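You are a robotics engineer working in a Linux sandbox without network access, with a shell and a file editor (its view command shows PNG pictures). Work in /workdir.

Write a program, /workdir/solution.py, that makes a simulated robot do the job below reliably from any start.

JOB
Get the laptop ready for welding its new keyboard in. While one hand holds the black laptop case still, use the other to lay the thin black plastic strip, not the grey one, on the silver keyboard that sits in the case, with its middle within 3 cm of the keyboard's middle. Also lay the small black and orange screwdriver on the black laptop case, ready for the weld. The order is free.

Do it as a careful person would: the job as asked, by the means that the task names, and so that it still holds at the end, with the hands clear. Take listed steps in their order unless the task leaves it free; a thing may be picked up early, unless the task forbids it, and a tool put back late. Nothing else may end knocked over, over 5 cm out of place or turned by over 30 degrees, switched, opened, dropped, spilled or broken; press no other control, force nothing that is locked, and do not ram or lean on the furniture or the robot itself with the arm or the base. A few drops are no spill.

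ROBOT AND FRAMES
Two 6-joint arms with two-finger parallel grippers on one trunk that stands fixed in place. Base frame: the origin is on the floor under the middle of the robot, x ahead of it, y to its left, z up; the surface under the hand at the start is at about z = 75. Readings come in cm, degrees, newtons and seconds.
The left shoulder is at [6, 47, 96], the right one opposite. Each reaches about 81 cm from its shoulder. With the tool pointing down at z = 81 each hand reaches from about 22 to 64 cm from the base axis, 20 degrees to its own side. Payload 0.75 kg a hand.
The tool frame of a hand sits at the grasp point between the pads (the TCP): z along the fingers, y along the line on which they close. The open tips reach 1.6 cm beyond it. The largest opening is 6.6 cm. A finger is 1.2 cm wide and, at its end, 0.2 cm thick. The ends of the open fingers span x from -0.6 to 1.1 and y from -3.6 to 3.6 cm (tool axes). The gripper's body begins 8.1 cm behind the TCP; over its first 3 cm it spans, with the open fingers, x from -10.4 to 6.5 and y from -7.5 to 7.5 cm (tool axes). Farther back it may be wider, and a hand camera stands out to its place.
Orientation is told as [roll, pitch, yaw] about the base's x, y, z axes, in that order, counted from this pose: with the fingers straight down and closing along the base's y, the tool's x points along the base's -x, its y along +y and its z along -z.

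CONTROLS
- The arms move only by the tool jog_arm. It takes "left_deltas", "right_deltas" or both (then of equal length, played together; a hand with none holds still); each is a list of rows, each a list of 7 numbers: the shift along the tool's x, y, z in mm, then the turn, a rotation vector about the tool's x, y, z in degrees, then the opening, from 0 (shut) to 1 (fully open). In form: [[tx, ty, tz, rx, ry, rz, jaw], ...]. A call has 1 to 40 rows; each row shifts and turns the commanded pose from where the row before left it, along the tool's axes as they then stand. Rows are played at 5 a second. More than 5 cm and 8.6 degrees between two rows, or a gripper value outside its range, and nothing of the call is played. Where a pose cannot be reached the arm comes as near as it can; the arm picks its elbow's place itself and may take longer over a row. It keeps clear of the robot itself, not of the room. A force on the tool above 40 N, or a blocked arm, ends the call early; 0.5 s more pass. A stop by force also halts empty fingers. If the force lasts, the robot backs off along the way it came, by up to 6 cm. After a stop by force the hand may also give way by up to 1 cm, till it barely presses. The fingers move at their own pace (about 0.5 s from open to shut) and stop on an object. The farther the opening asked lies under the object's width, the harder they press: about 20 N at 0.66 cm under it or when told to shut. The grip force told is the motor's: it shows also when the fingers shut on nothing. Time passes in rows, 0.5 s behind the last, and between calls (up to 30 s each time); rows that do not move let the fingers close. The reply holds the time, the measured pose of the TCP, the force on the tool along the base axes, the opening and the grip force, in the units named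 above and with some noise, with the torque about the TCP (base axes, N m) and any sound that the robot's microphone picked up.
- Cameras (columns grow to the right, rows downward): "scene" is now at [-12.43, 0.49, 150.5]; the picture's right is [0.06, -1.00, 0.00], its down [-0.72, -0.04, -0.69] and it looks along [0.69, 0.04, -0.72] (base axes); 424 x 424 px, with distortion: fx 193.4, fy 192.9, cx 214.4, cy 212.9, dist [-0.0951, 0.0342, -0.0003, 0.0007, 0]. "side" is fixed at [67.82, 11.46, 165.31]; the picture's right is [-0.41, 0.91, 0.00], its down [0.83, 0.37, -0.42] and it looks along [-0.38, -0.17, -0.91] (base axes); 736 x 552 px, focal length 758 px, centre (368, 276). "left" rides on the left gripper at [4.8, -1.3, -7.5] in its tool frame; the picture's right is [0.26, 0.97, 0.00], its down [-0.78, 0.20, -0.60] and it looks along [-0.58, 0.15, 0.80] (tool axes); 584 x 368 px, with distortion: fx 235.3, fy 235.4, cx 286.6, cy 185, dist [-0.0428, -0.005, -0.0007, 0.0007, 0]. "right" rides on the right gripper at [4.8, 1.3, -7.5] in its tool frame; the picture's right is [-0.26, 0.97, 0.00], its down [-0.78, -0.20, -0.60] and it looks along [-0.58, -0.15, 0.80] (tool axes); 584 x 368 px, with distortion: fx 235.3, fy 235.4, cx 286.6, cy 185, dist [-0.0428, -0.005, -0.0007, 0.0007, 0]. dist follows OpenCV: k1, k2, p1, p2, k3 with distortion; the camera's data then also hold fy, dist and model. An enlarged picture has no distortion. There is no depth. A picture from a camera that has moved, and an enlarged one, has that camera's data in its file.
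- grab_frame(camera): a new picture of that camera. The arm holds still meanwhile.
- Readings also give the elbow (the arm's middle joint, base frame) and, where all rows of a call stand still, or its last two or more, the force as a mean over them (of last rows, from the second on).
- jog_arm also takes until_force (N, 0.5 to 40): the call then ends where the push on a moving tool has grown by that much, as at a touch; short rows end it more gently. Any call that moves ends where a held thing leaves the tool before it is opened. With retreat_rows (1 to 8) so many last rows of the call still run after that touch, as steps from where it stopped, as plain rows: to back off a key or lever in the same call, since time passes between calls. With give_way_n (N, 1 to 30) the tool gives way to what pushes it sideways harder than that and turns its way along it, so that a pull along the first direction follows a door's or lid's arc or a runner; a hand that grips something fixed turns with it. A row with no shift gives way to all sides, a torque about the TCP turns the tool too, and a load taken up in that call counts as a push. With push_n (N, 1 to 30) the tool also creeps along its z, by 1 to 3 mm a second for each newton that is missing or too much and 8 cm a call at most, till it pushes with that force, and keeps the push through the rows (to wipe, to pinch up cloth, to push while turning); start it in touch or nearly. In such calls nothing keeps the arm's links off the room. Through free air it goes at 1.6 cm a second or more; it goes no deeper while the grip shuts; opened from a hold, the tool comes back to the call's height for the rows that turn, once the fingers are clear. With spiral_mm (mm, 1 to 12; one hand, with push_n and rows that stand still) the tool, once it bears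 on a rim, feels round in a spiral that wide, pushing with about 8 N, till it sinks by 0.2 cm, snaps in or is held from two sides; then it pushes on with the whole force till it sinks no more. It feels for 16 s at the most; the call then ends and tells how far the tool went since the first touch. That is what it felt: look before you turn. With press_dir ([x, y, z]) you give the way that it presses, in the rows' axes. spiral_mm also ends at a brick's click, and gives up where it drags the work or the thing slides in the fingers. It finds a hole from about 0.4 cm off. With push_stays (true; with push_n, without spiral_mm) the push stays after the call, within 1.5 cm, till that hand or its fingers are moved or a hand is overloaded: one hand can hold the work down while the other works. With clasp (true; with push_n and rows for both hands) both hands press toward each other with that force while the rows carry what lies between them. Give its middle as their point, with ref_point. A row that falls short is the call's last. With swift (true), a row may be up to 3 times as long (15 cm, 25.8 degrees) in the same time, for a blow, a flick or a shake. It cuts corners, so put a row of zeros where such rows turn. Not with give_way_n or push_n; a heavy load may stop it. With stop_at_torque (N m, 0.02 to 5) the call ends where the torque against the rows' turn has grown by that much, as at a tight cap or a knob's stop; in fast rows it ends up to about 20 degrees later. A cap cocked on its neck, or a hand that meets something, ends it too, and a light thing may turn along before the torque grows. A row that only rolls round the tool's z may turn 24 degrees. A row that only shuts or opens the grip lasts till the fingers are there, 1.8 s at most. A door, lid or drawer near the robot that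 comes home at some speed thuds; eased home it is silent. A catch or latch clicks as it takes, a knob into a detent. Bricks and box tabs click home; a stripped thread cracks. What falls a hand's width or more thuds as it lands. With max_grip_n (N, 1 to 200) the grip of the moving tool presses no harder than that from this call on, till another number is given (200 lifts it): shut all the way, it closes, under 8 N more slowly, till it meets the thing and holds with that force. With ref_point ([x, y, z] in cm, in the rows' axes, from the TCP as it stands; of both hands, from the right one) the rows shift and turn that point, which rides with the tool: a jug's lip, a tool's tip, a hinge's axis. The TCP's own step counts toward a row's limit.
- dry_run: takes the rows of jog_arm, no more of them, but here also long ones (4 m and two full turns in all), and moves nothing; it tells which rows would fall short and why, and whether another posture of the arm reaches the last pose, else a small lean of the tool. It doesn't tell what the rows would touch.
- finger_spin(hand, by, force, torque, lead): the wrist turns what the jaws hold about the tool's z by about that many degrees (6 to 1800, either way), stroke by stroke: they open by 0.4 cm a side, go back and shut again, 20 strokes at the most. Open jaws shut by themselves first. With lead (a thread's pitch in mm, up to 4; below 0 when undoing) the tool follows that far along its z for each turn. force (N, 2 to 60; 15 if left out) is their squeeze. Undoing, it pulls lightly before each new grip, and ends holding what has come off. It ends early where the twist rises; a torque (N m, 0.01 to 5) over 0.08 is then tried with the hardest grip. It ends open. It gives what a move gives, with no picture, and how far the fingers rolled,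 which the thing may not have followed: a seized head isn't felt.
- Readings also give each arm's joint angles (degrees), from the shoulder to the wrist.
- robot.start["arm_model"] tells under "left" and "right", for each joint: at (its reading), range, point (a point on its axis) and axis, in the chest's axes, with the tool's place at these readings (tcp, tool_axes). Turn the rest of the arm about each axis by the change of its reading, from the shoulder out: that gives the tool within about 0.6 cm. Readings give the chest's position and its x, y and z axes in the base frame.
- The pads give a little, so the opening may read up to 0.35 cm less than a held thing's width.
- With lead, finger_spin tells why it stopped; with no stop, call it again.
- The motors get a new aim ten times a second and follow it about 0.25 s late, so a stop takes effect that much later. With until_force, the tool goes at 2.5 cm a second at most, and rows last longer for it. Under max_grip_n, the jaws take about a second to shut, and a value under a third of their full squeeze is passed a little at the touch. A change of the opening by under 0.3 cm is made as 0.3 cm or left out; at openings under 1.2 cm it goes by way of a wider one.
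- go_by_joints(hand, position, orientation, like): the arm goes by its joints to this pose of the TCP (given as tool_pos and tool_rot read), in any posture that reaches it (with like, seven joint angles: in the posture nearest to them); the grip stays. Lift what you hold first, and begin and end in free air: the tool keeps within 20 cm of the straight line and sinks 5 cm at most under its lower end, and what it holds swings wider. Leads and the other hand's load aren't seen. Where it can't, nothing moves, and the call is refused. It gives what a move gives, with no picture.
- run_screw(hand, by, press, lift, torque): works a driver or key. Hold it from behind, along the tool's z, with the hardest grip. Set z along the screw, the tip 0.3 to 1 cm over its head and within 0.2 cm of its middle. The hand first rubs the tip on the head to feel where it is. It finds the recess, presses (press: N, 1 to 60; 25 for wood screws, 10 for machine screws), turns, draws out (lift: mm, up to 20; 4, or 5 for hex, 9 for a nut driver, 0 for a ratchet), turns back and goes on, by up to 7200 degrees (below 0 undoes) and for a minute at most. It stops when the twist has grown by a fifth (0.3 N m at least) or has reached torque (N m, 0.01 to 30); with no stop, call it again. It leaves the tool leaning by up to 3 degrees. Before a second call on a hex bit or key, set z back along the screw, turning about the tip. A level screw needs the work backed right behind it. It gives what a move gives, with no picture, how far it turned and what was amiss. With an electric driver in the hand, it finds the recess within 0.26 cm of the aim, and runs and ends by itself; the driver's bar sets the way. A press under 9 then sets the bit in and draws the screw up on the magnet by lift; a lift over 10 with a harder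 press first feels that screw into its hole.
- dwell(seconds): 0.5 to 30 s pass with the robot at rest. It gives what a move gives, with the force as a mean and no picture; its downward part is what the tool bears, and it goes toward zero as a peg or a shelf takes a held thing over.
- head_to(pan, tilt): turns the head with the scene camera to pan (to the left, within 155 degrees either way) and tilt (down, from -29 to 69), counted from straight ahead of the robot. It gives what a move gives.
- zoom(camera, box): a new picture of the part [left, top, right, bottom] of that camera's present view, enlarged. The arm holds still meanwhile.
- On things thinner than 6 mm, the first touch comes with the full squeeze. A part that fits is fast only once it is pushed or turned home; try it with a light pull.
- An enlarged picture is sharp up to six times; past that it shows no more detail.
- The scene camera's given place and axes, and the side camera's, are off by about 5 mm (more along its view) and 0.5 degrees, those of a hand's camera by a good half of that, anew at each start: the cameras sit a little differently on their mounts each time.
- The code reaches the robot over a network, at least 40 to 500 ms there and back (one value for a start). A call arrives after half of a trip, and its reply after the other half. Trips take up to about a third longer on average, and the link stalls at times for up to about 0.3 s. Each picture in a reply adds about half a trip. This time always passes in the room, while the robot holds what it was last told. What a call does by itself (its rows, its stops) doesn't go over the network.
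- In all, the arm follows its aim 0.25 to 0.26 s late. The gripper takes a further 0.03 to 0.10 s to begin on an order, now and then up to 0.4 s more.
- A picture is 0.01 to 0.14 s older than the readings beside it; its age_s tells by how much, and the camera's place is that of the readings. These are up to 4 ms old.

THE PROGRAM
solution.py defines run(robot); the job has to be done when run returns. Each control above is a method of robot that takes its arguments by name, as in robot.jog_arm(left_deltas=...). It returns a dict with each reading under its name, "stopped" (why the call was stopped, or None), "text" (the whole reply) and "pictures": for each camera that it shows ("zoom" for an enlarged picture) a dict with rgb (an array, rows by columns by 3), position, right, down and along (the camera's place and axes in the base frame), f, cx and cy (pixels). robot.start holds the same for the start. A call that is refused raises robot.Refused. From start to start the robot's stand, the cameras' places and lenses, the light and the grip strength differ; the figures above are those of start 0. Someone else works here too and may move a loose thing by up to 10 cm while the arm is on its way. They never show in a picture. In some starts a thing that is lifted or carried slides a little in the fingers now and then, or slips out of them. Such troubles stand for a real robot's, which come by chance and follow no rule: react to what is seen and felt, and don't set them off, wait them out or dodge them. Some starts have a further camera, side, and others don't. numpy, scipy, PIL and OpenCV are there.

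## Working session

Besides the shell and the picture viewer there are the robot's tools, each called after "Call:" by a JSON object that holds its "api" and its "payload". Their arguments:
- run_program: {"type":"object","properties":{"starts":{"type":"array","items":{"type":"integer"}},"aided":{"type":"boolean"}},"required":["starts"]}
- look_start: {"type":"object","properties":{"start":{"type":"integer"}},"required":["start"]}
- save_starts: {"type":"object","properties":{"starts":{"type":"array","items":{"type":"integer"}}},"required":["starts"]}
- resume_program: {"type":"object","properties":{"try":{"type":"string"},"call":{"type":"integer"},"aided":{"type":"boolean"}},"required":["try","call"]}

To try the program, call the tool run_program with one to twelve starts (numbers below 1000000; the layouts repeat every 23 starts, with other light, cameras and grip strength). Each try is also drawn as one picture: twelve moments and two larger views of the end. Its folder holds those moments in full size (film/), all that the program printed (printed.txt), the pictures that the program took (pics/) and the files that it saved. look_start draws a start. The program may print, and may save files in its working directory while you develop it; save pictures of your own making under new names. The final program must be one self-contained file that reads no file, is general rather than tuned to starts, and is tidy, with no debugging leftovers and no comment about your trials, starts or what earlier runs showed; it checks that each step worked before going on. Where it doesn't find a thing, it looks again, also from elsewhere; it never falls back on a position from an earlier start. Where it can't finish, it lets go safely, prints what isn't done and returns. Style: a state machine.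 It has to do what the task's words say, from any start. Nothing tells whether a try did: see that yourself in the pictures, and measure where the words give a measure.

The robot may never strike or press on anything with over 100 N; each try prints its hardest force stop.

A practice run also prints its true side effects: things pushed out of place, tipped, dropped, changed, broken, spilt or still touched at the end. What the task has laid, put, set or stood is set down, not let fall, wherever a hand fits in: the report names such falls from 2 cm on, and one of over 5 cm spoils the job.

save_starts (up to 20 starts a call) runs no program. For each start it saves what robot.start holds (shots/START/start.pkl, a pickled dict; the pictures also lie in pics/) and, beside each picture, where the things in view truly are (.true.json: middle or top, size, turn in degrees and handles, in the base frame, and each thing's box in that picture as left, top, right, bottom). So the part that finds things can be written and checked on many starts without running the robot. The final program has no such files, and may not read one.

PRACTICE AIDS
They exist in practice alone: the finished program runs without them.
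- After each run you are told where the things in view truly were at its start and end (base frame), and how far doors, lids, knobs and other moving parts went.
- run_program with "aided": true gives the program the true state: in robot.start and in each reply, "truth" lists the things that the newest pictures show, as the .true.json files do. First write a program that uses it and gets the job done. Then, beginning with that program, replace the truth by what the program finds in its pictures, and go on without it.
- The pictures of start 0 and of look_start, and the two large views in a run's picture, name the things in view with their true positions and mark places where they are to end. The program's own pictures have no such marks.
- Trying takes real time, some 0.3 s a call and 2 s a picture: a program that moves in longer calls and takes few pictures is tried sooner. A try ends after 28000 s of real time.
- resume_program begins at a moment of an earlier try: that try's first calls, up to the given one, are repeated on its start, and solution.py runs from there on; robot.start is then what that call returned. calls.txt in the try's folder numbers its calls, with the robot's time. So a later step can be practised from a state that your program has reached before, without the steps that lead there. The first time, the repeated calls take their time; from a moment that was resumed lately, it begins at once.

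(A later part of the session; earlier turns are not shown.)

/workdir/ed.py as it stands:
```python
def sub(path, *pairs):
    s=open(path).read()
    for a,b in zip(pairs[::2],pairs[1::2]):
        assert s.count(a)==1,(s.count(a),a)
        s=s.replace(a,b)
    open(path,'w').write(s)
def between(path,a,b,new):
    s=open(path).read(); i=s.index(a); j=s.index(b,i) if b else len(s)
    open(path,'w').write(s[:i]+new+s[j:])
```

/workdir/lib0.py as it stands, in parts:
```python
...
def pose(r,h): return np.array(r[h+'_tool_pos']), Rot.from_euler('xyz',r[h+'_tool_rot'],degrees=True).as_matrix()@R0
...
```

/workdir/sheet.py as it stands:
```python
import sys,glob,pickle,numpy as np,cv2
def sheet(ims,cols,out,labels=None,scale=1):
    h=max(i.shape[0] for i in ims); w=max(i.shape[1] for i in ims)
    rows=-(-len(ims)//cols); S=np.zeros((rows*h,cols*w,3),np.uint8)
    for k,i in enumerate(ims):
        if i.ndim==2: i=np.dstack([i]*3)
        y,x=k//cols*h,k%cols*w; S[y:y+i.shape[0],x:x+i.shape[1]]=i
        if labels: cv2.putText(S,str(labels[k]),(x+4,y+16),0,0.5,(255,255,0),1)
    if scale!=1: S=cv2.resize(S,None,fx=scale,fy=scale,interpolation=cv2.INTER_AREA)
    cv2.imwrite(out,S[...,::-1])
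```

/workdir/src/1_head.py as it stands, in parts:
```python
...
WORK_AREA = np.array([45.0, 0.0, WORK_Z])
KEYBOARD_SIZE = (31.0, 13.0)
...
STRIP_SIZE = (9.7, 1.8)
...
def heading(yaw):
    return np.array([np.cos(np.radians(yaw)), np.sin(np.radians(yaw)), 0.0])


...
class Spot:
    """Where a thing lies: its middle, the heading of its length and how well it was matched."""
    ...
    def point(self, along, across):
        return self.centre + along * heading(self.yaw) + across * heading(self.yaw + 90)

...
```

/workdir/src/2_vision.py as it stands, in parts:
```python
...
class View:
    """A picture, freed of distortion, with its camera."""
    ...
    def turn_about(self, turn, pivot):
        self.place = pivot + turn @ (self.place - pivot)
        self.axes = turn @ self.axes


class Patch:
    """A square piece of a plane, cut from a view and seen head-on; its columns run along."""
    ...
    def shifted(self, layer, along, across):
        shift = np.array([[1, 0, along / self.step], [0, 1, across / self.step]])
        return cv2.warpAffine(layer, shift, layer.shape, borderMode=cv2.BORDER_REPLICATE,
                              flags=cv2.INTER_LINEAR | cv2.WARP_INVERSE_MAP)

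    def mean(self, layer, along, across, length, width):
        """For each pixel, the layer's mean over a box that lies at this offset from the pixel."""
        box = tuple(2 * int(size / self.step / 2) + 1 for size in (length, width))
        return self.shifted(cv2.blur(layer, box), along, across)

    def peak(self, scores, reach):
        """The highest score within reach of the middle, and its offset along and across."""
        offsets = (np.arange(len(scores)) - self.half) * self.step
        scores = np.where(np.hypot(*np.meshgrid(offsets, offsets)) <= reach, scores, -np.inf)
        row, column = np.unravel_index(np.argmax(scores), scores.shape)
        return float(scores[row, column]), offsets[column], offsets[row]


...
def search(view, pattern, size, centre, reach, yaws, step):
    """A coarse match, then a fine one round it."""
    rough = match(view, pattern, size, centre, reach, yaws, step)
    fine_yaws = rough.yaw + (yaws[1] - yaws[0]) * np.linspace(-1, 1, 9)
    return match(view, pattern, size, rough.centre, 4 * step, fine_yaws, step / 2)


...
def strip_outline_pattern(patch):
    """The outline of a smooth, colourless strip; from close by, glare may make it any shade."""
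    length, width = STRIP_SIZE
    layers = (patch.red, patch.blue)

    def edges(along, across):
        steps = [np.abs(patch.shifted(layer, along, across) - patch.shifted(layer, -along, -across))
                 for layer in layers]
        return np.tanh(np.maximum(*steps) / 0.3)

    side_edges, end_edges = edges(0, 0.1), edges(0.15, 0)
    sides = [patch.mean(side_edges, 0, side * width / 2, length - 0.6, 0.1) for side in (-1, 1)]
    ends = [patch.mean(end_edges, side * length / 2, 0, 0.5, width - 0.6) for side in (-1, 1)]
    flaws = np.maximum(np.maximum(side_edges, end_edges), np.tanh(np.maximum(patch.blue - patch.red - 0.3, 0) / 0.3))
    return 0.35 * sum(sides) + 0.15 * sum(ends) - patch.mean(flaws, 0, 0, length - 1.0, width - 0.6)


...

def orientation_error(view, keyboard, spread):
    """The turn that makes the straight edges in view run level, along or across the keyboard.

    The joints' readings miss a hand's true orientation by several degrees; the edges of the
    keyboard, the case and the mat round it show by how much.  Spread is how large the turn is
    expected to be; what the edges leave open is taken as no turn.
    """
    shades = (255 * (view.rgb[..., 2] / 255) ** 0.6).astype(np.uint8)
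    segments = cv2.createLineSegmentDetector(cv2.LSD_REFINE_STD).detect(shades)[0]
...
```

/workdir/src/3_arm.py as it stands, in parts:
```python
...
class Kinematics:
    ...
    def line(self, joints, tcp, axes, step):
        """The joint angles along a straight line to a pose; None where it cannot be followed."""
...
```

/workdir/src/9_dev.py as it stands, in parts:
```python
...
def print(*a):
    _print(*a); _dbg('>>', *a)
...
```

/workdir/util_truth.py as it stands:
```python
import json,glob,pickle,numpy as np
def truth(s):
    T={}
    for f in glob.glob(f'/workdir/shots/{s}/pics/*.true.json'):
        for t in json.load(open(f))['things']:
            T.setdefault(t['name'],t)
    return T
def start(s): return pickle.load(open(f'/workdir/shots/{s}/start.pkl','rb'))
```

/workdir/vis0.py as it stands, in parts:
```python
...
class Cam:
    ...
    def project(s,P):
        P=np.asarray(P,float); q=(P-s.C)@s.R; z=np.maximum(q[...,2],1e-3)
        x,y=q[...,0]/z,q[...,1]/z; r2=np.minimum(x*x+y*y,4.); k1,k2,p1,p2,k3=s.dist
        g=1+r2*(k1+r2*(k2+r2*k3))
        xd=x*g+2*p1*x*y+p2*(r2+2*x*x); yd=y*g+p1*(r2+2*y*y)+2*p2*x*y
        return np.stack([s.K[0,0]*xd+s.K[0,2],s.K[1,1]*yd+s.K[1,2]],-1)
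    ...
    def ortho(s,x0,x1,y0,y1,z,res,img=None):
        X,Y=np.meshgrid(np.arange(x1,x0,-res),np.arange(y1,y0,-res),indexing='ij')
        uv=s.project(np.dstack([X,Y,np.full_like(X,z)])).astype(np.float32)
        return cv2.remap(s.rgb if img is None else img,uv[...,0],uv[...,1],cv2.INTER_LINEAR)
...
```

```bash
cd /workdir && cut -c1-190 runs/010_start7/out.txt | sed -n 5,112p; python - <<'E'
import pickle
st,L=pickle.load(open('runs/010_start7/log.pkl','rb'))
for n,e in enumerate(L[:50],1):
    r=e['r']
    if 'right_tool_pos' in r and n>6: print(n,r['right_tool_pos'],r['right_ft_force'],r.get('right_still pressing with'),end=' | ')
E
```

```text
#3 zoom {'camera': 'scene', 'box': [165, 150, 315, 300]}
   keyboard_pattern [33.4  9.2 75.7] yaw=90.0 s=0.44
   black_strip_pattern [45.41 11.92 75.7 ] yaw=71.0 s=0.80
   handle_pattern [53.83 -8.24 77.  ] yaw=88.0 s=0.34
   plan left 71 Grip(shift=0, roll=0, pitch=5)
>> The left hand goes for the black strip.
#4 t=12.7 move<_m<settle r n=18 p=[33.45, 8.14, 86.13] r=[0.1, 27.1, -89.9] F=[-9.5, -18.7, 0.8] w=2.99  
      aim [33.4  9.2 85.7] miss [ 0.05 -0.33 -0.99] [-0.9 -0.1  0.1]
#5 grab_frame {'camera': 'right'}
   E=[ 0.5 -1.6  1.9] shift=[0. 0. 0.]
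   keyboard_pattern [35.21  8.96 75.7 ] yaw=91.0 s=0.19
#6 t=17.5 move<_m<settle r n=16 p=[26.07, -0.52, 84.93] r=[11.0, -6.2, -2.1] F=[8.2, 18.0, -3.5] w=0.0  
      aim [ 2.621e+01 -4.000e-02  8.370e+01] miss [ 0.07 -0.16 -0.32] [-0.5  0.2 -0.3]
#7 t=19.3 move<_m<settle r n=5 p=[26.01, -0.34, 79.12] r=[11.5, -6.7, -1.5] F=[2.4, 5.1, 5.8] w=0.0  
      aim [ 2.621e+01 -4.000e-02  7.720e+01] miss [0.02 0.03 0.37] [ 0.  -0.3  0.4]
#8 t=21.7 press_down<hold_case<<module> r n=8 p=[25.99, -0.19, 77.27] r=[12.0, -6.9, -1.5] F=[-0.3, 0.7, 13.2] w=0.0 {'push_n': 5, 'push_stays': True} 
#9 t=24.1 press_down<hold_case<<module> r n=8 p=[26.0, -0.16, 77.25] r=[12.2, -6.8, -1.5] F=[0.3, 1.8, 10.4] w=0.0 {'push_n': 5, 'push_stays': True} 
#10 t=28.1 move<_m<settle l n=16 p=[35.32, 9.5, 86.97] r=[0.2, 27.6, 89.6] F=[-10.0, 10.6, 2.6] w=2.99  
      aim [35.21  8.96 85.7 ] miss [ 0.1  -0.2  -0.15] [ 0.4  0.2 -0.5]
#11 grab_frame {'camera': 'left'}
   E=[-0.7  1.3  3. ] shift=[0. 0. 0.]
   keyboard_pattern [34.91  8.96 75.7 ] yaw=90.0 s=0.42
   plan left 71 Grip(shift=0, roll=0, pitch=5)
#12 t=30.9 move<_m<settle l n=6 p=[46.72, 11.84, 82.24] r=[-0.6, 3.9, 68.3] F=[-16.3, 12.8, 1.5] w=2.99  
      aim [46.92 11.68 80.7 ] miss [-0.26  0.03 -0.05] [0.1 0.3 0.4]
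#13 grab_frame {'camera': 'left'}
   E=[-0.8  0.8  3.3] shift=[-0.82 -0.12  0.  ]
   strip_outline_pattern [47.32 12.31 75.7 ] yaw=74.0 s=0.63
#14 t=33.5 move<_m<settle l n=5 p=[47.24, 12.47, 78.58] r=[-0.2, 4.2, 70.7] F=[3.3, -2.5, 6.2] w=2.99  
      aim [47.32 12.31 77.3 ] miss [-0.13  0.02 -0.31] [-0.1  0.3 -0. ]
#15 t=34.5 move<_m<settle l n=1 p=[47.43, 12.53, 78.67] r=[-0.5, 3.8, 70.7] F=[-2.4, 2.1, -6.8] w=2.99  
      aim [47.32 12.31 77.3 ] miss [ 0.07  0.09 -0.22] [ 0.2 -0.1 -0. ]
#16 t=35.5 move<_m<settle l n=1 p=[47.34, 12.49, 78.79] r=[-0.1, 4.0, 70.9] F=[-2.5, 0.6, -8.0] w=2.99  
      aim [47.32 12.31 77.3 ] miss [-0.03  0.04 -0.1 ] [0.1 0.4 0.2]
#17 grab_frame {'camera': 'left'}
   E=[-0.9  0.8  3.3] shift=[-0.82 -0.12  0.  ]
   strip_outline_pattern [47.33 12.34 75.7 ] yaw=73.2 s=0.56
#18 t=37.5 move<_m<take l n=2 p=[47.34, 12.53, 78.16] r=[-0.6, 4.1, 69.8] F=[3.3, -2.8, 5.7] w=2.99  
      aim [47.33 12.34 76.4 ] miss [-0.03  0.05  0.17] [-0.2 -0.1 -0.1]
#19 t=41.9 press_down<take<<module> l n=18 p=[47.4, 12.57, 77.1] r=[-0.9, 4.1, 69.8] F=[2.5, -2.6, 7.0] w=2.96 {'push_n': 2} 
#20 t=46.3 press_down<take<<module> l n=18 p=[47.39, 12.57, 77.11] r=[-0.9, 4.1, 69.8] F=[2.1, -1.7, 7.8] w=2.99 {'push_n': 2} 
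#21 t=52.4 set_opening<take<<module> l n=3 p=[47.32, 12.47, 77.11] r=[-0.7, 4.2, 69.8] F=[3.6, -3.7, 9.9] w=2.15 {'max_grip_n': 10} 
>> TAKE: the fingers, 2.15 cm apart, do not hold the black strip
#22 t=57.0 press_down<let_go<recover l n=18 p=[47.23, 12.43, 77.1] r=[-0.6, 4.2, 69.8] F=[-5.6, 3.5, 12.5] w=2.0 {'push_n': 2} 
#23 t=58.6 set_opening<let_go<recover l n=3 p=[47.06, 12.41, 77.13] r=[-0.3, 4.2, 69.8] F=[-8.5, 4.1, 8.6] w=2.93  
#24 t=60.6 move<_m<settle l n=6 p=[47.35, 12.63, 81.77] r=[-0.2, 3.5, 69.6] F=[-0.5, -0.2, -8.6] w=3.02  
      aim [47.01 12.27 80.7 ] miss [ 0.29  0.24 -0.52] [ 0.7 -0.1 -0.2]
#25 t=64.0 move<_m<settle l n=13 p=[27.73, 33.08, 96.49] r=[0.1, -1.7, -3.3] F=[9.8, -8.4, 0.6] w=6.61  
      aim [28.  33.  94.7] miss [-0.24  0.06  0.19] [-0.8 -1.  -0. ]
#26 t=65.7 move<_m<settle r n=5 p=[25.88, -0.28, 81.55] r=[11.9, -6.3, -1.9] F=[-1.4, -3.0, -10.0] w=0.0  
      aim [26.24  0.22 80.7 ] miss [-0.14 -0.16 -0.7 ] [-0.6  0.5 -0.3]
#27 t=68.7 move<_m<settle r n=11 p=[27.99, -32.81, 96.48] r=[0.4, 1.4, -1.3] F=[10.1, 6.8, 0.8] w=6.61  
      aim [ 28.  -33.   94.7] miss [-0.    0.21  0.18] [ 0.9 -0.2  0.7]
#28 zoom {'camera': 'scene', 'box': [165, 150, 315, 300]}
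   keyboard_pattern [33.4  9.2 75.7] yaw=90.0 s=0.44
   black_strip_pattern [45.28 12.03 75.7 ] yaw=71.0 s=0.79
   handle_pattern [53.91 -8.25 77.  ] yaw=88.0 s=0.35
   plan left 71 Grip(shift=-1.2, roll=0, pitch=5)
>> The left hand goes for the black strip.
#29 t=76.8 move<_m<settle r n=18 p=[33.9, 8.21, 86.46] r=[-1.8, 26.7, -93.1] F=[-11.9, -20.7, 1.2] w=2.99  
      aim [33.4  9.2 85.7] miss [ 0.5  -0.26 -0.66] [-0.8 -0.  -0.3]
#30 grab_frame {'camera': 'right'}
   E=[ 0.4 -0.1  2.1] shift=[-0.5  -0.02  0.  ]
   keyboard_pattern [30.8  8.6 75.7] yaw=90.5 s=0.21
#31 t=81.6 move<_m<settle r n=16 p=[21.5, -0.86, 85.16] r=[11.2, -8.1, -2.3] F=[6.2, 17.2, -3.7] w=0.0  
      aim [21.8 -0.4 83.7] miss [-0.08 -0.14 -0.09] [-0.4 -0.2 -0.3]
#32 t=83.4 move<_m<settle r n=5 p=[21.62, -0.75, 78.8] r=[11.5, -8.0, -1.9] F=[1.4, 4.6, 4.6] w=0.0  
      aim [21.8 -0.4 77.2] miss [ 0.04 -0.02  0.05] [-0.1 -0.1  0.1]
#33 t=85.4 press_down<hold_case<<module> r n=8 p=[21.68, -0.77, 77.29] r=[11.5, -8.1, -2.0] F=[2.0, 2.1, 8.6] w=0.0 {'push_n': 5, 'push_stays': True} 
#34 t=86.3 press_down<hold_case<<module> r n=8 p=[21.69, -0.73, 77.3] r=[11.8, -8.1, -2.0] F=[-0.8, 0.5, 11.4] w=0.0 {'push_n': 5, 'push_stays': True} 
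#35 t=87.4 move<_m<settle l n=16 p=[27.64, 33.1, 96.36] r=[0.1, -1.3, -3.1] F=[9.0, -6.9, -0.1] w=5.8  stopped in row 2 (right hand): the arm was blocked (hand on something outside); the com
>> ALIGN: jog_arm was stopped: stopped in row 2 (right hand): the arm was blocked (hand on something outside); the commanded pose is now the measured one
#36 t=89.2 move<_m<settle r n=5 p=[21.7, -0.86, 81.78] r=[11.8, -7.8, -2.2] F=[-0.5, -3.6, -9.0] w=0.0  
      aim [21.92 -0.36 80.7 ] miss [-0.   -0.16 -0.47] [-0.1  0.2 -0.2]
#37 t=92.2 move<_m<settle r n=11 p=[28.02, -32.64, 96.35] r=[0.8, 0.0, -1.6] F=[-0.6, 0.7, -9.9] w=6.61  
      aim [ 28.  -33.   94.7] miss [0.02 0.39 0.05] [ 1.2 -0.1  0.5]
#38 zoom {'camera': 'scene', 'box': [165, 150, 315, 300]}
   keyboard_pattern [33.4  9.4 75.7] yaw=90.0 s=0.44
   black_strip_pattern [45.32 12.06 75.7 ] yaw=72.0 s=0.79
   handle_pattern [53.89 -8.27 77.  ] yaw=87.0 s=0.35
   plan left 72 Grip(shift=1.2, roll=0, pitch=5)
>> The left hand goes for the black strip.
#39 t=100.2 move<_m<settle r n=18 p=[33.65, 8.28, 86.21] r=[-0.4, 26.3, -92.3] F=[-10.5, -18.7, 0.5] w=2.99  
      aim [33.4  9.4 85.7] miss [ 0.24 -0.4  -0.92] [-1.3  0.3 -0. ]
#40 grab_frame {'camera': 'right'}
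   E=[0.3 0.2 2.1] shift=[-0.45  0.02  0.  ]
   keyboard_pattern [30.8  8.7 75.7] yaw=90.5 s=0.20
#41 t=105.0 move<_m<settle r n=16 p=[21.58, -0.6, 85.12] r=[11.5, -8.5, -2.4] F=[5.4, 17.3, -4.6] w=0.0  
      aim [21.8 -0.3 83.7] miss [ 0.01  0.03 -0.13] [-0.2 -0.3 -0.4]
#42 t=106.7 move<_m<settle r n=5 p=[21.66, -0.56, 78.97] r=[11.9, -8.3, -1.8] F=[1.8, 4.0, 5.7] w=0.0  
      aim [21.8 -0.3 77.2] miss [0.08 0.08 0.22] [ 0.2 -0.1  0.3]
#43 t=108.7 press_down<hold_case<<module> r n=8 p=[21.69, -0.6, 77.3] r=[11.9, -8.3, -1.8] F=[1.6, 3.4, 6.2] w=0.0 {'push_n': 5, 'push_stays': True} 
#44 t=109.7 press_down<hold_case<<module> r n=8 p=[21.69, -0.58, 77.29] r=[12.0, -8.3, -1.8] F=[-0.1, 0.6, 9.7] w=0.0 {'push_n': 5, 'push_stays': True} 
#45 t=113.7 move<_m<settle l n=16 p=[30.59, 9.94, 87.18] r=[-1.3, 26.7, 86.1] F=[-7.5, 10.3, 3.5] w=3.1  
      aim [30.8  8.7 85.7] miss [-0.2   0.5   0.06] [ 0.4 -0.4 -0. ]
#46 grab_frame {'camera': 'left'}
   E=[-0.7  1.5  3.2] shift=[-0.82 -0.12  0.  ]
   keyboard_pattern [27.7 10.  75.7] yaw=89.0 s=0.35
   plan left 72 Grip(shift=1.2, roll=0, pitch=5)
#47 t=115.8 move<_m<settle l n=5 p=[31.88, 10.45, 85.59] r=[-0.7, 22.6, 83.4] F=[11.6, -11.0, -4.6] w=3.1  stopped in row 3 (right hand): the arm was blocked (hand on something outside); the
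>> ALIGN: jog_arm was stopped: stopped in row 3 (right hand): the arm was blocked (hand on something outside); the commanded pose is now the measured one
#48 t=118.0 move<_m<settle l n=15 p=[29.88, 18.74, 90.51] r=[-6.4, 14.8, 51.7] F=[-8.4, 9.6, 1.1] w=6.58  stopped in row 8 (right hand): the arm was blocked (hand on something outside); the 
>> RECOVER: jog_arm was stopped: stopped in row 8 (right hand): the arm was blocked (hand on something outside); the commanded pose is now the measured one
#49 t=118.9 move<_m<settle l n=10 p=[29.91, 18.69, 90.49] r=[-6.4, 14.9, 51.8] F=[2.7, -1.6, 0.8] w=6.58  stopped in row 1 (right hand): the arm was blocked (hand on something outside); the 
>> RECOVER: jog_arm was stopped: stopped in row 1 (right hand): the arm was blocked (hand on something outside); the commanded pose is now the measured one
#50 t=120.0 move<_m<settle l n=10 p=[29.79, 18.96, 90.35] r=[-6.1, 14.8, 51.3] F=[-1.3, 2.0, 0.0] w=6.58  stopped in row 2 (right hand): the arm was blocked (hand on something outside); the 
>> RECOVER: jog_arm was stopped: stopped in row 2 (right hand): the arm was blocked (hand on something outside); the commanded pose is now the measured one
#51 t=120.9 move<_m<settle l n=10 p=[29.79, 18.92, 90.36] r=[-6.2, 14.9, 51.2] F=[2.7, -2.8, 1.3] w=6.58  stopped in row 1 (right hand): the arm was blocked (hand on something outside); the 
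7 [26.01, -0.34, 79.12] [2.4, 5.1, 5.8] None | 8 [25.99, -0.19, 77.27] [-0.3, 0.7, 13.2] 5 | 9 [26.0, -0.16, 77.25] [0.3, 1.8, 10.4] 5 | 10 [25.99, -0.16, 77.25] [0.0, 1.7, 8.8] 5 | 12 [25.99, -0.16, 77.25] [0.3, 0.1, 10.5] 5 | 14 [25.99, -0.15, 77.25] [-0.7, -1.3, 10.7] 5 | 15 [25.99, -0.15, 77.25] [0.1, -0.7, 10.1] 5 | 16 [25.99, -0.15, 77.25] [-0.7, -0.6, 10.6] 5 | 18 [25.99, -0.15, 77.25] [-0.7, -0.7, 8.1] 5 | 19 [26.01, -0.14, 77.25] [0.9, 3.3, 11.0] 5 | 20 [26.01, -0.14, 77.25] [0.2, 2.5, 9.9] 5 | 21 [26.02, -0.15, 77.25] [1.0, 1.6, 10.9] 5 | 22 [26.02, -0.14, 77.25] [2.0, 1.7, 8.1] 5 | 23 [26.02, -0.15, 77.25] [0.9, 0.2, 9.0] 5 | 24 [26.01, -0.14, 77.25] [0.0, 0.7, 10.6] 5 | 25 [26.01, -0.14, 77.25] [0.3, -0.5, 10.1] 5 | 26 [25.88, -0.28, 81.55] [-1.4, -3.0, -10.0] None | 27 [27.99, -32.81, 96.48] [10.1, 6.8, 0.8] None | 29 [33.9, 8.21, 86.46] [-11.9, -20.7, 1.2] None | 31 [21.5, -0.86, 85.16] [6.2, 17.2, -3.7] None | 32 [21.62, -0.75, 78.8] [1.4, 4.6, 4.6] None | 33 [21.68, -0.77, 77.29] [2.0, 2.1, 8.6] 5 | 34 [21.69, -0.73, 77.3] [-0.8, 0.5, 11.4] 5 | 35 [21.7, -0.7, 77.28] [0.5, 3.3, 8.6] 5 | 36 [21.7, -0.86, 81.78] [-0.5, -3.6, -9.0] None | 37 [28.02, -32.64, 96.35] [-0.6, 0.7, -9.9] None | 39 [33.65, 8.28, 86.21] [-10.5, -18.7, 0.5] None | 41 [21.58, -0.6, 85.12] [5.4, 17.3, -4.6] None | 42 [21.66, -0.56, 78.97] [1.8, 4.0, 5.7] None | 43 [21.69, -0.6, 77.3] [1.6, 3.4, 6.2] 5 | 44 [21.69, -0.58, 77.29] [-0.1, 0.6, 9.7] 5 | 45 [21.7, -0.55, 77.25] [-0.5, -2.8, 10.1] 5 | 47 [21.73, -0.53, 77.25] [-1.4, -3.2, 9.6] 5 | 48 [21.73, -0.52, 77.22] [-1.0, -0.7, 9.6] 5 | 49 [21.73, -0.52, 77.22] [-0.8, -1.9, 9.7] 5 | 50 [21.73, -0.52, 77.2] [-1.9, -2.0, 9.6] 5 | 
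```

```bash
cd /workdir && cat > a3.py <<'E'
import pickle,sys
from sheet import sheet
exec(open('src/1_head.py').read()+open('src/2_vision.py').read())
def pics(run,ns):
    st,L=pickle.load(open(f'runs/{run}/log.pkl','rb'))
    return [list(L[n-1]['r']['pictures'].values())[0] for n in ns]
if __name__=='__main__':
    ims=[];lab=[]
    for a in sys.argv[3:]:
        run,ns=a.split(':'); ns=[int(x) for x in ns.split(',')]
        ims+=[p['rgb'] for p in pics(run,ns)]; lab+=[f'{run} #{n}' for n in ns]
    sheet(ims,int(sys.argv[1]),'v/a.png',lab,float(sys.argv[2]))
E
python a3.py 3 0.8 010_start7:5,30,11,46,17 010_start0:5; python - <<'E'
import sys; sys.path.insert(0,'/workdir')
from util_truth import *; from vis0 import *
for s in range(6):
    st=start(s); out=[]
    for cam in ('scene','side'):
        if cam not in st['pictures']: continue
        c=Cam(st['pictures'][cam]); xs=np.arange(5,30,0.1)
        P=np.stack([xs,np.full_like(xs,-30 if cam=='scene' else -25),np.full_like(xs,75.)],1); uv=c.project(P).astype(np.float32)
        g=cv2.remap(c.rgb,uv[None,:,0],uv[None,:,1],1)[0].mean(1); out.append((cam,c.C.round(1).tolist(),g[::10].astype(int).tolist()))
    if len(out)==2: print(s,*out,sep='\n  ')
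E
```

```text
0
  ('scene', [-12.4, 0.5, 150.5], [26, 25, 25, 26, 26, 28, 28, 28, 27, 29, 29, 30, 31, 32, 32, 34, 59, 122, 123, 126, 128, 129, 132, 134, 136])
  ('side', [67.8, 11.5, 165.3], [8, 21, 19, 22, 21, 16, 16, 17, 16, 37, 67, 23, 59, 55, 52, 23, 16, 18, 16, 12, 32, 72, 26, 103, 96])
1
  ('scene', [-13.0, 2.8, 150.3], [42, 42, 40, 43, 42, 42, 39, 44, 43, 41, 42, 42, 41, 42, 45, 46, 44, 81, 150, 155, 164, 174, 184, 188, 189])
  ('side', [39.2, 16.4, 170.8], [37, 35, 34, 35, 33, 52, 53, 36, 30, 30, 34, 51, 163, 175, 189, 156, 35, 28, 11, 105, 142, 151, 167, 174, 176])
2
  ('scene', [-13.2, 2.1, 149.8], [59, 58, 55, 53, 54, 52, 50, 49, 46, 44, 45, 42, 40, 40, 41, 39, 38, 38, 111, 138, 138, 144, 149, 152, 156])
  ('side', [36.9, 9.6, 171.3], [37, 37, 36, 35, 34, 33, 31, 31, 29, 29, 29, 36, 34, 59, 62, 67, 72, 87, 67, 141, 146, 145, 127, 36, 35])
3
  ('scene', [-12.1, 0.2, 151.0], [41, 41, 40, 41, 41, 39, 41, 41, 40, 42, 42, 44, 43, 44, 43, 43, 41, 129, 128, 133, 133, 138, 144, 153, 162])
  ('side', [52.9, 9.7, 169.8], [30, 32, 32, 30, 29, 29, 33, 45, 44, 33, 18, 38, 118, 48, 40, 5, 46, 19, 17, 55, 123, 158, 107, 105, 110])
4
  ('scene', [-12.8, -0.4, 150.0], [35, 36, 34, 34, 31, 31, 30, 29, 28, 29, 31, 33, 36, 39, 43, 44, 44, 128, 165, 165, 168, 170, 170, 170, 166])
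  ('side', [58.7, -8.5, 165.6], [24, 26, 24, 24, 25, 31, 32, 34, 36, 38, 37, 38, 28, 98, 126, 141, 149, 163, 174, 175, 175, 177, 182, 178, 180])
5
  ('scene', [-13.8, -0.0, 148.7], [38, 39, 40, 39, 39, 38, 38, 38, 36, 34, 38, 33, 34, 36, 33, 33, 34, 41, 106, 109, 106, 115, 118, 120, 120])
  ('side', [7.3, 15.8, 166.7], [42, 40, 43, 42, 45, 45, 42, 41, 43, 42, 44, 42, 41, 40, 38, 79, 83, 87, 92, 71, 94, 102, 111, 66, 63])
```

View /workdir/v/a.png

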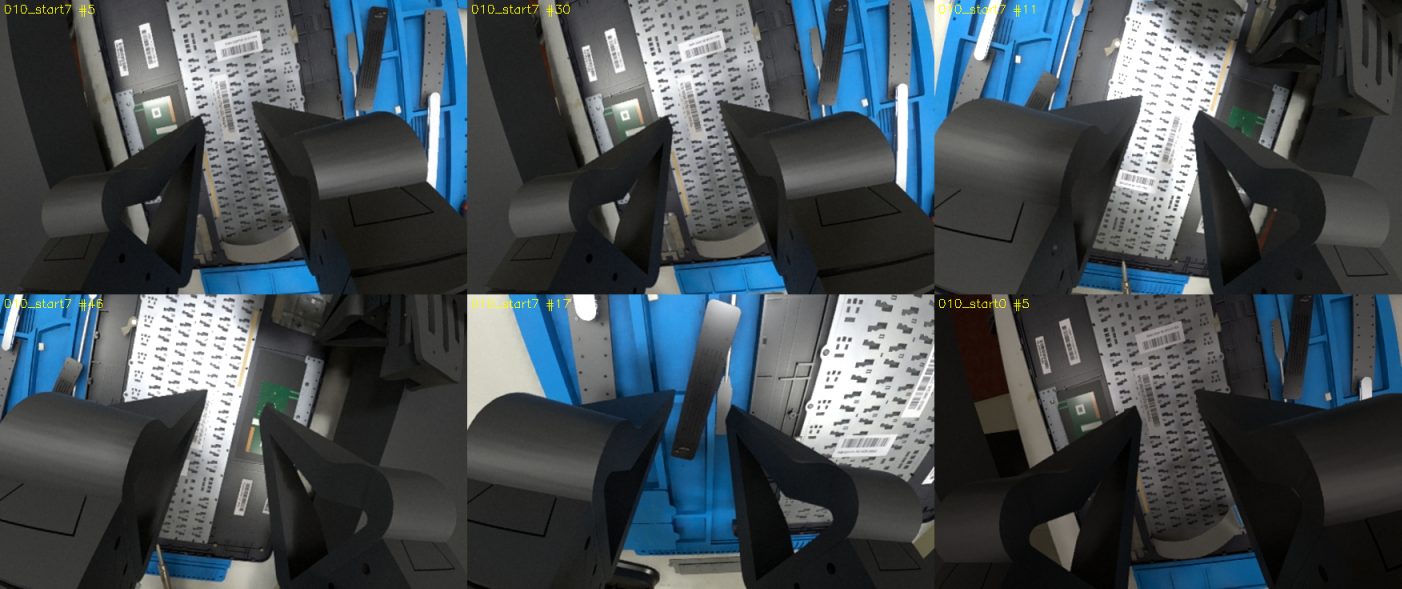

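```bash
cd /workdir && cat > a2.py <<'E'
from util_truth import *; from vis0 import *; from sheet import sheet
ims=[];lab=[]
for s in range(40):
    st=start(s)
    if 'side' not in st['pictures']: continue
    c=Cam(st['pictures']['side'])
    if s in (0,1,2,4,5,10,11,13,14) or len(ims)<8 and s>14:
        im=c.ortho(5,35,-45,45,75,0.15); im=(255*(im/255)**0.6).astype(np.uint8)
        for x in (10,15,20,25): cv2.line(im,(0,int((35-x)/.15)),(30,int((35-x)/.15)),(255,0,0))
        ims.append(im); lab.append(f'{s} {c.C.round(0)}')
sheet(ims[:8],2,'v/a.png',lab[:8])
E
python a2.py
```

```text
(no output)
```

View /workdir/v/a.png

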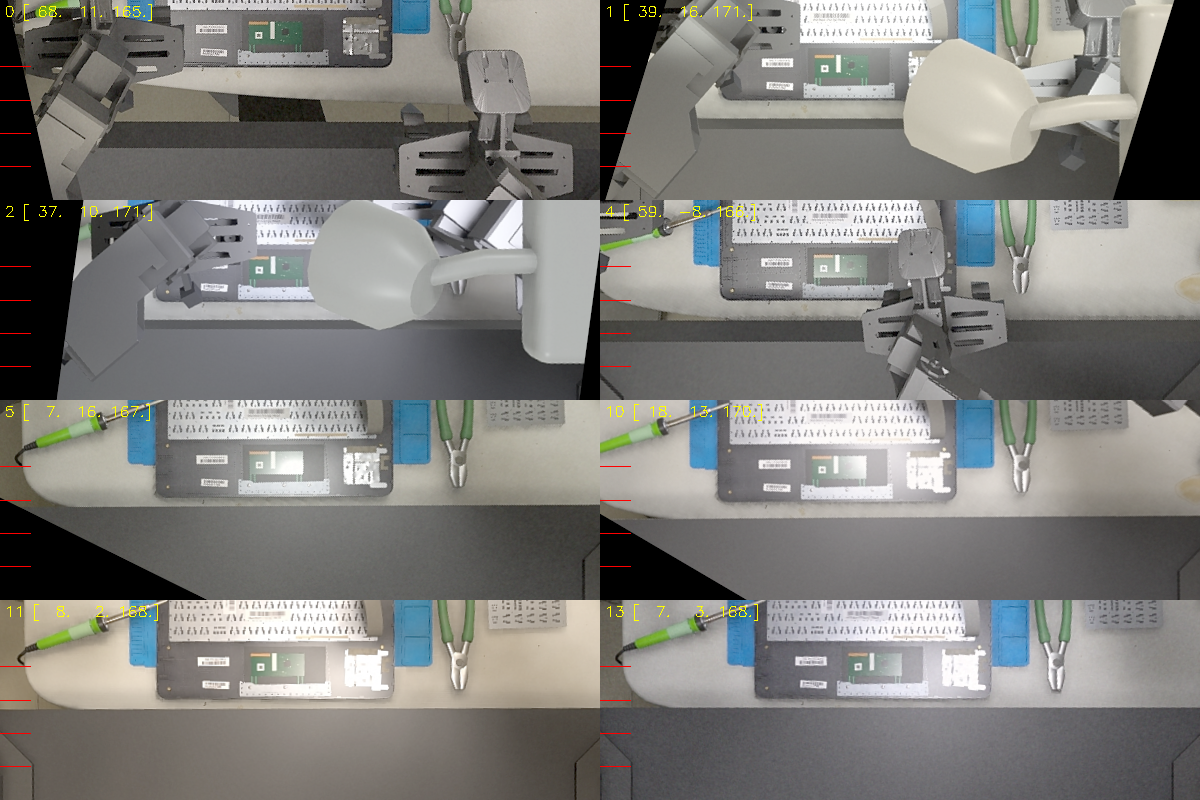

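```bash
cd /workdir && python - <<'E'
from ed import *
sub('src/2_vision.py','def orientation_error','''def case_shift(reference, view, keyboard, reach):
    """How far the case appears shifted in a view against a reference view, and how well the two agree."""
    def edge_directions(source, half):
        patch = Patch(source, keyboard.centre, heading(keyboard.yaw), heading(keyboard.yaw + 90), half, 0.1)
        fields = []
        for layer in (patch.red, patch.blue):
            slopes = np.array(np.gradient(cv2.GaussianBlur(layer, (0, 0), 2.0)))
            fields += list(slopes / np.sqrt((slopes ** 2).sum(axis=0) + 0.03 ** 2))
        return np.dstack(fields).astype(np.float32)

    half = KEYBOARD_SIZE[0] / 2 + 2.5
    case = edge_directions(reference, half)[int((half - KEYBOARD_SIZE[1] / 2 - 2.5) / 0.1):]
    surroundings = edge_directions(view, half + reach)
    surroundings = surroundings[-len(case) - 2 * round(reach / 0.1):]
    _, score, _, (column, row) = cv2.minMaxLoc(cv2.matchTemplate(surroundings, case, cv2.TM_CCORR_NORMED))
    return keyboard.point(0.1 * column - reach, 0.1 * row - reach) - keyboard.centre, score


def clutter_beside(view, spot, shifts):
    """For each grip point along the strip, how much lies in the way of the closing fingertips."""
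    patch = Patch(view, spot.centre, heading(spot.yaw), heading(spot.yaw + 90), STRIP_SIZE[0] / 2, 0.05)
    edges = patch.edges(0, 0.08)
    return [sum(patch.mean(edges, shift, side * (STRIP_SIZE[1] / 2 + 0.5), 1.6, 0.6)[patch.half, patch.half]
                for side in (-1, 1)) for shift in shifts]


def orientation_error''',
'''    layers = (patch.red, patch.blue)

    def edges(along, across):
        steps = [np.abs(patch.shifted(layer, along, across) - patch.shifted(layer, -along, -across))
                 for layer in layers]
        return np.tanh(np.maximum(*steps) / 0.3)

    side_edges, end_edges = edges(0, 0.1), edges(0.15, 0)
''','''    side_edges, end_edges = patch.edges(0, 0.1), patch.edges(0.15, 0)
''',
'''    def peak(self''','''    def edges(self, along, across):
        """From 0 to 1, how much the colour changes between this offset and the opposite one."""
        steps = [np.abs(self.shifted(layer, along, across) - self.shifted(layer, -along, -across))
                 for layer in (self.red, self.blue)]
        return np.tanh(np.maximum(*steps) / 0.3)

    def peak(self''')
E
cat > t_reg.py <<'E'
import pickle
from lib0 import pose
exec(open('src/1_head.py').read()+open('src/2_vision.py').read())
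def one(ref,kb,pic,p,true,dk=0):
    v=View(pic); v.turn_about(orientation_error(v,kb,4.5),p)
    d,sc=case_shift(ref,v,kb,4.0)
    v.place=v.place+[6,5,0]; _,neg=case_shift(ref,v,kb,4.0)
    return f'{(kb.centre+d-true)[:2].round(1)} {sc:.2f} ({neg:.2f})'
for s in range(10):
    L=pickle.load(open(f'runs/008_start{s}/log.pkl','rb'))
    true=np.array([t for t in L[0]['truth'] if t['name']=='new laptop keyboard'][0]['centre'])
    ref=View(L[0]['pic']); kb=search(ref,keyboard_pattern,36,WORK_AREA,25,np.arange(-180,180,5),0.4)
    e=[x for x in L if x['tag']=='strip_hover'][0]; v=View(e['pic']); v.turn_about(orientation_error(v,kb,4.5),pose(e['read'],'left')[0])
    t=[t for t in L[0]['truth'] if t['name']=='black plastic strip'][0]
    st=search(v,strip_outline_pattern,11,np.array(t['centre']),2.2,74+np.arange(-9,10,3),0.06)
    print(s,(kb.centre-true)[:2].round(1),*[one(ref,kb,e['pic'],pose(e['read'],h)[0],true) for t,h in (('hold','right'),('kb','left')) for e in L if e['tag']==t],np.round(clutter_beside(v,st,np.arange(-3,3.1,1)),2))
for run in ('010_start7','010_start0'):
    st,L=pickle.load(open(f'runs/{run}/log.pkl','rb')); last=st
    true=np.array([t for t in st['truth'] if t['name']=='new laptop keyboard'][0]['centre'])
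    for n,e in enumerate(L,1):
        if e['name']=='jog_arm': last=e['r']
        elif e['name']=='zoom': ref=View(e['r']['pictures']['zoom']); kb=search(ref,keyboard_pattern,36,WORK_AREA,25,np.arange(-180,180,5),0.4)
        elif 'sight_keyboard' in e['stack']:
            h=e['kw']['camera']; print(run,n,h,one(ref,kb,e['r']['pictures'][h],np.array(last[h+'_tool_pos']),true))
E
python t_reg.py
```

```text
0 [-0.4 -0.3] [-0.3  0.5] 0.40 (0.11) [0.  0.6] 0.36 (0.12) [0.3  0.52 0.57 0.57 0.89 0.67 0.91]
1 [0.4 0.9] [-0.5  0.9] 0.56 (0.10) [-0.   1.1] 0.15 (0.09) [0.39 0.65 0.7  0.82 1.14 0.98 0.86]
2 [1.4 0.1] [-0.2  0.3] 0.34 (0.13) [-0.7 -0.3] 0.32 (0.20) [0.34 0.52 0.6  0.71 1.15 1.05 1.01]
3 [0.2 0.9] [-0.2  0.5] 0.50 (0.13) [-0.2  0.3] 0.35 (0.12) [0.3  0.51 0.44 0.5  0.85 0.65 0.76]
4 [-0.4 -0.1] [-0.8  0. ] 0.48 (0.11) [-0.   0.4] 0.40 (0.12) [0.33 0.54 0.54 0.68 1.1  0.96 0.95]
5 [-0.   0.3] [-0.3 -0.7] 0.48 (0.17) [0.3 0.4] 0.40 (0.13) [0.36 0.61 0.65 0.81 1.15 0.97 1.02]
6 [ 0.4 -0.5] [-0.1  0. ] 0.52 (0.12) [0.1 0.5] 0.38 (0.13) [0.35 0.58 0.65 0.89 1.23 1.18 1.1 ]
7 [-2.  -0.1] [-0.3  0.2] 0.27 (0.10) [-0.5 -0.2] 0.34 (0.10) [0.35 0.54 0.78 0.83 1.15 1.07 1.03]
8 [-0.  -0.1] [-0.2  0.2] 0.52 (0.13) [-0.3  0.2] 0.23 (0.10) [0.25 0.41 0.49 0.35 0.68 0.65 0.86]
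9 [0.2 0.3] [-0.5  0.6] 0.39 (0.09) [0.1 0.4] 0.38 (0.09) [0.3  0.49 0.63 0.82 1.14 1.21 1.28]
010_start7 5 right [-0.1  0.1] 0.17 (0.08)
010_start7 11 left [-0.3 -0.3] 0.36 (0.12)
010_start7 30 right [-0.4  0. ] 0.18 (0.10)
010_start7 40 right [-0.4  0.2] 0.18 (0.10)
010_start7 46 left [-0.3  0. ] 0.39 (0.11)
010_start7 57 right [-0.4  0.3] 0.19 (0.09)
010_start7 69 right [-0.5  0.4] 0.19 (0.10)
010_start7 80 right [-0.4  0.3] 0.19 (0.09)
010_start7 91 right [-0.4  0.2] 0.18 (0.08)
010_start7 107 right [-0.5  0.3] 0.19 (0.10)
010_start0 5 right [0.  0.4] 0.31 (0.06)
010_start0 12 left [0.1 0.6] 0.37 (0.12)
010_start0 33 right [0.2 0.4] 0.36 (0.08)
```

```bash
cd /workdir && cat > a2.py <<'E'
import pickle
from lib0 import pose
from sheet import sheet
exec(open('src/1_head.py').read()+open('src/2_vision.py').read())
ims=[]
for s,tag in ((0,'strip_far'),(7,'strip_near')):
    L=pickle.load(open(f'runs/008_start{s}/log.pkl','rb'))
    kb=Spot(np.array([t for t in L[0]['truth'] if t['name']=='new laptop keyboard'][0]['centre']),90.)
    e=[x for x in L if x['tag']==tag][0]; v=View(e['pic']); v.turn_about(orientation_error(v,kb,4.5),pose(e['read'],'left')[0])
    c=kb.centre+[12,2.5,0]
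    P=Patch(v,c,heading(-90),heading(180),8,0.025)
    im=np.exp(np.dstack([P.red,P.green,P.blue]))-12; ims.append((255*(im.clip(0,255)/255)**0.7).astype(np.uint8)[120:-120])
st,L=pickle.load(open('runs/010_start7/log.pkl','rb'))
for n in (17,30):
    pic=list(L[n-1]['r']['pictures'].values())[0]; v=View(pic); h=L[n-1]['kw']['camera']; kb=Spot(np.array([35.2,9.3,75.7]),90.)
    v.turn_about(orientation_error(v,kb,4.5),np.array(L[n-2]['r'][h+'_tool_pos']))
    P=Patch(v,kb.centre+[12,2.5,0],heading(-90),heading(180),8,0.025)
    im=np.exp(np.dstack([P.red,P.green,P.blue]))-12; ims.append((255*(im.clip(0,255)/255)**0.7).astype(np.uint8)[120:-120])
sheet(ims,2,'v/a.png',['far','moved','before grip','after grip'])
E
python a2.py
```

```text
(no output)
```

View /workdir/v/a.png

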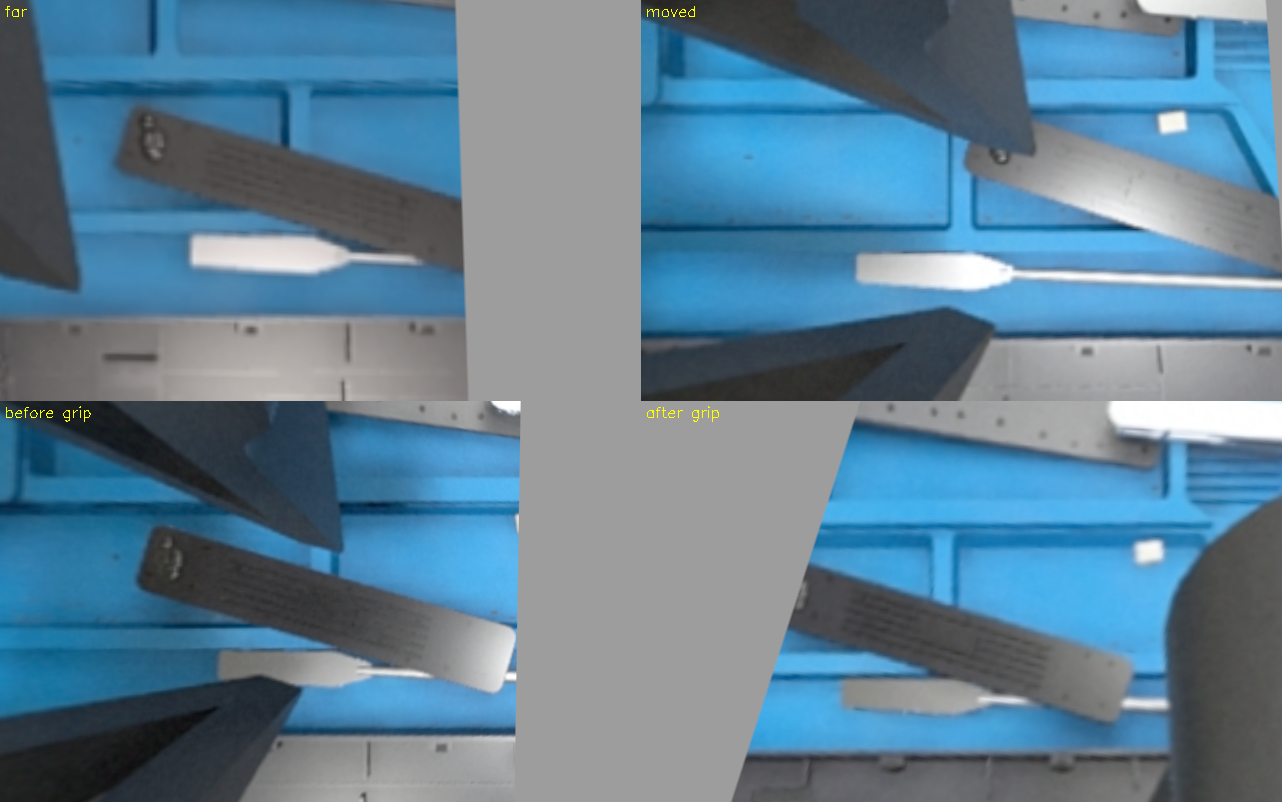

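```bash
cd /workdir && cat > solution.py <<'E'
def run(robot):
    def show(tag,r): print(tag,r['time'],r['left_tool_pos'],r['left_tool_rot'],r['left_ft_force'],r['left_grip_width'],r['left_grasp_force'],r['stopped'],r.get('right_still pressing with'))
    z=[[0,0,0,0,0,0,0]]
    show('gw',robot.jog_arm(left_deltas=z*3,max_grip_n=10,give_way_n=1))
    show('gw',robot.jog_arm(left_deltas=z*8,give_way_n=1))
    show('20',robot.jog_arm(left_deltas=z*3,max_grip_n=20))
    show('up',robot.jog_arm(left_deltas=[[0,0,-8,0,0,0,0]]*6))
E
```

```text
(no output)
```

Call:
{"api": "resume_program", "payload": {"try": "010_start7", "call": 20}}

```text
start 7: the program ran to its end; ended at 56 s after 4 calls; force stops 0; side effects: top case is still touched; filler is still touched; picture: runs/011_start7/film.png
truly, at the start (base frame, cm): black plastic strip middle [47.2, 11.8, 75.7], turned -106.0 degrees; laptop top case middle [32.1, 9.0, 75.6], turned -90.0 degrees; new laptop keyboard middle [35.2, 9.3, 75.6], turned -90.0 degrees; small screwdriver middle [56.1, -4.5, 76.7], turned 84.0 degrees; keyboard flat lead end middle [37.0, -3.6, 78.3], turned to -0.0 degrees (shut -25.0, open 150.0); keyboard flat lead middle [31.7, -5.4, 77.8], turned to -0.1 degrees (shut -25.0, open 150.0); pliers middle [29.9, -17.2, 75.8], turned -178.0 degrees; silicone repair mat middle [40.7, 8.3, 75.4], turned -90.0 degrees; steel pry tool middle [45.4, 5.6, 75.4], turned -92.0 degrees; green soldering iron middle [31.1, 35.0, 76.3], turned -72.0 degrees; tweezers arm middle [52.0, 0.4, 76.1], turned to -0.0 degrees (shut 0.0, open 3.0); second parts box lid middle [53.0, 21.6, 75.9], turned to -0.0 degrees (shut 0.0, open 186.0); steel tweezers middle [52.0, -0.1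, 75.6], turned -94.0 degrees; steel bracket middle [43.5, 34.2, 75.1], turned -90.0 degrees; first parts box lid middle [53.0, 26.1, 75.9], turned to -0.0 degrees (shut 0.0, open 186.0); grey plastic strip middle [53.2, 10.8, 75.6], turned -97.0 degrees
truly, at the end (base frame, cm): black plastic strip middle [46.5, 13.0, 77.9], turned -107.0 degrees; laptop top case middle [32.1, 9.1, 75.6], turned -90.0 degrees; new laptop keyboard middle [35.2, 9.4, 75.6], turned -90.0 degrees; small screwdriver middle [56.1, -4.5, 76.7], turned 84.0 degrees; silicone repair mat middle [40.7, 8.3, 75.4], turned -90.0 degrees; keyboard flat lead middle [31.8, -5.3, 77.7], turned to -1.8 degrees (shut -25.0, open 150.0); grey plastic strip middle [53.2, 10.8, 75.6], turned -97.0 degrees; steel pry tool middle [45.4, 5.6, 75.4], turned -92.0 degrees; second parts box lid middle [53.1, 21.6, 75.9], turned to -0.0 degrees (shut 0.0, open 186.0); keyboard flat lead end middle [37.0, -3.5, 78.1], turned to -0.5 degrees (shut -25.0, open 150.0); steel tweezers middle [52.0, -0.1, 75.6], turned -94.0 degrees; tweezers arm middle [52.1, 0.4, 76.1], turned to -0.0 degrees (shut 0.0, open 3.0); third parts box lid middle [60.1, 17.5, 75.5], turned to 185.8 degrees (shut 0.0, open 186.0); first parts box lid middle [53.1, 26.1, 75.9], turned to -0.0 degrees (shut 0.0, open 186.0); pliers middle [29.9, -17.2, 75.8], turned -178.0 degrees; steel bracket middle [43.5, 34.2, 75.1], turned -90.0 degrees
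truly, parts that move: keyboard flat lead end turns from -25 (shut) to 150 (open) degrees: -0 at the start, -0.5 to -0 on the way, -0.5 at the end; keyboard flat lead turns from -25 (shut) to 150 (open) degrees: -0.1 at the start, -1.8 to -0.1 on the way, -1.8 at the end; tweezers arm turns from 0 (shut) to 3 (open) degrees: -0 at the start, -0 to -0 on the way, -0 at the end; second parts box lid turns from 0 (shut) to 186 (open) degrees: -0 at the start, -0 to -0 on the way, -0 at the end; first parts box lid turns from 0 (shut) to 186 (open) degrees: -0 at the start, -0 to -0 on the way, -0 at the end; thermometer switch turns from -12 (shut) to 12 (open) degrees: -12 at the start, -12 to -12 on the way, -12 at the end; third parts box lid turns from 0 (shut) to 186 (open) degrees: 185.8 at the start, 185.8 to 185.8 on the way, 185.8 at the end
gw 50.6 [47.1, 12.36, 77.12] [-0.3, 4.3, 69.5] [-1.0, -1.8, 6.4] 1.71 8.6 None 5
gw 53.0 [47.09, 12.36, 77.12] [-0.3, 4.4, 69.6] [-0.8, -1.1, 6.5] 1.71 8.4 None 5
20 54.4 [47.08, 12.37, 77.11] [-0.4, 4.4, 69.8] [10.1, -10.5, 8.7] 1.68 18.8 None 5
up 56.4 [46.68, 13.39, 79.33] [1.8, 3.2, 69.8] [1.5, -2.4, -8.3] 1.65 18.4 None 5
```

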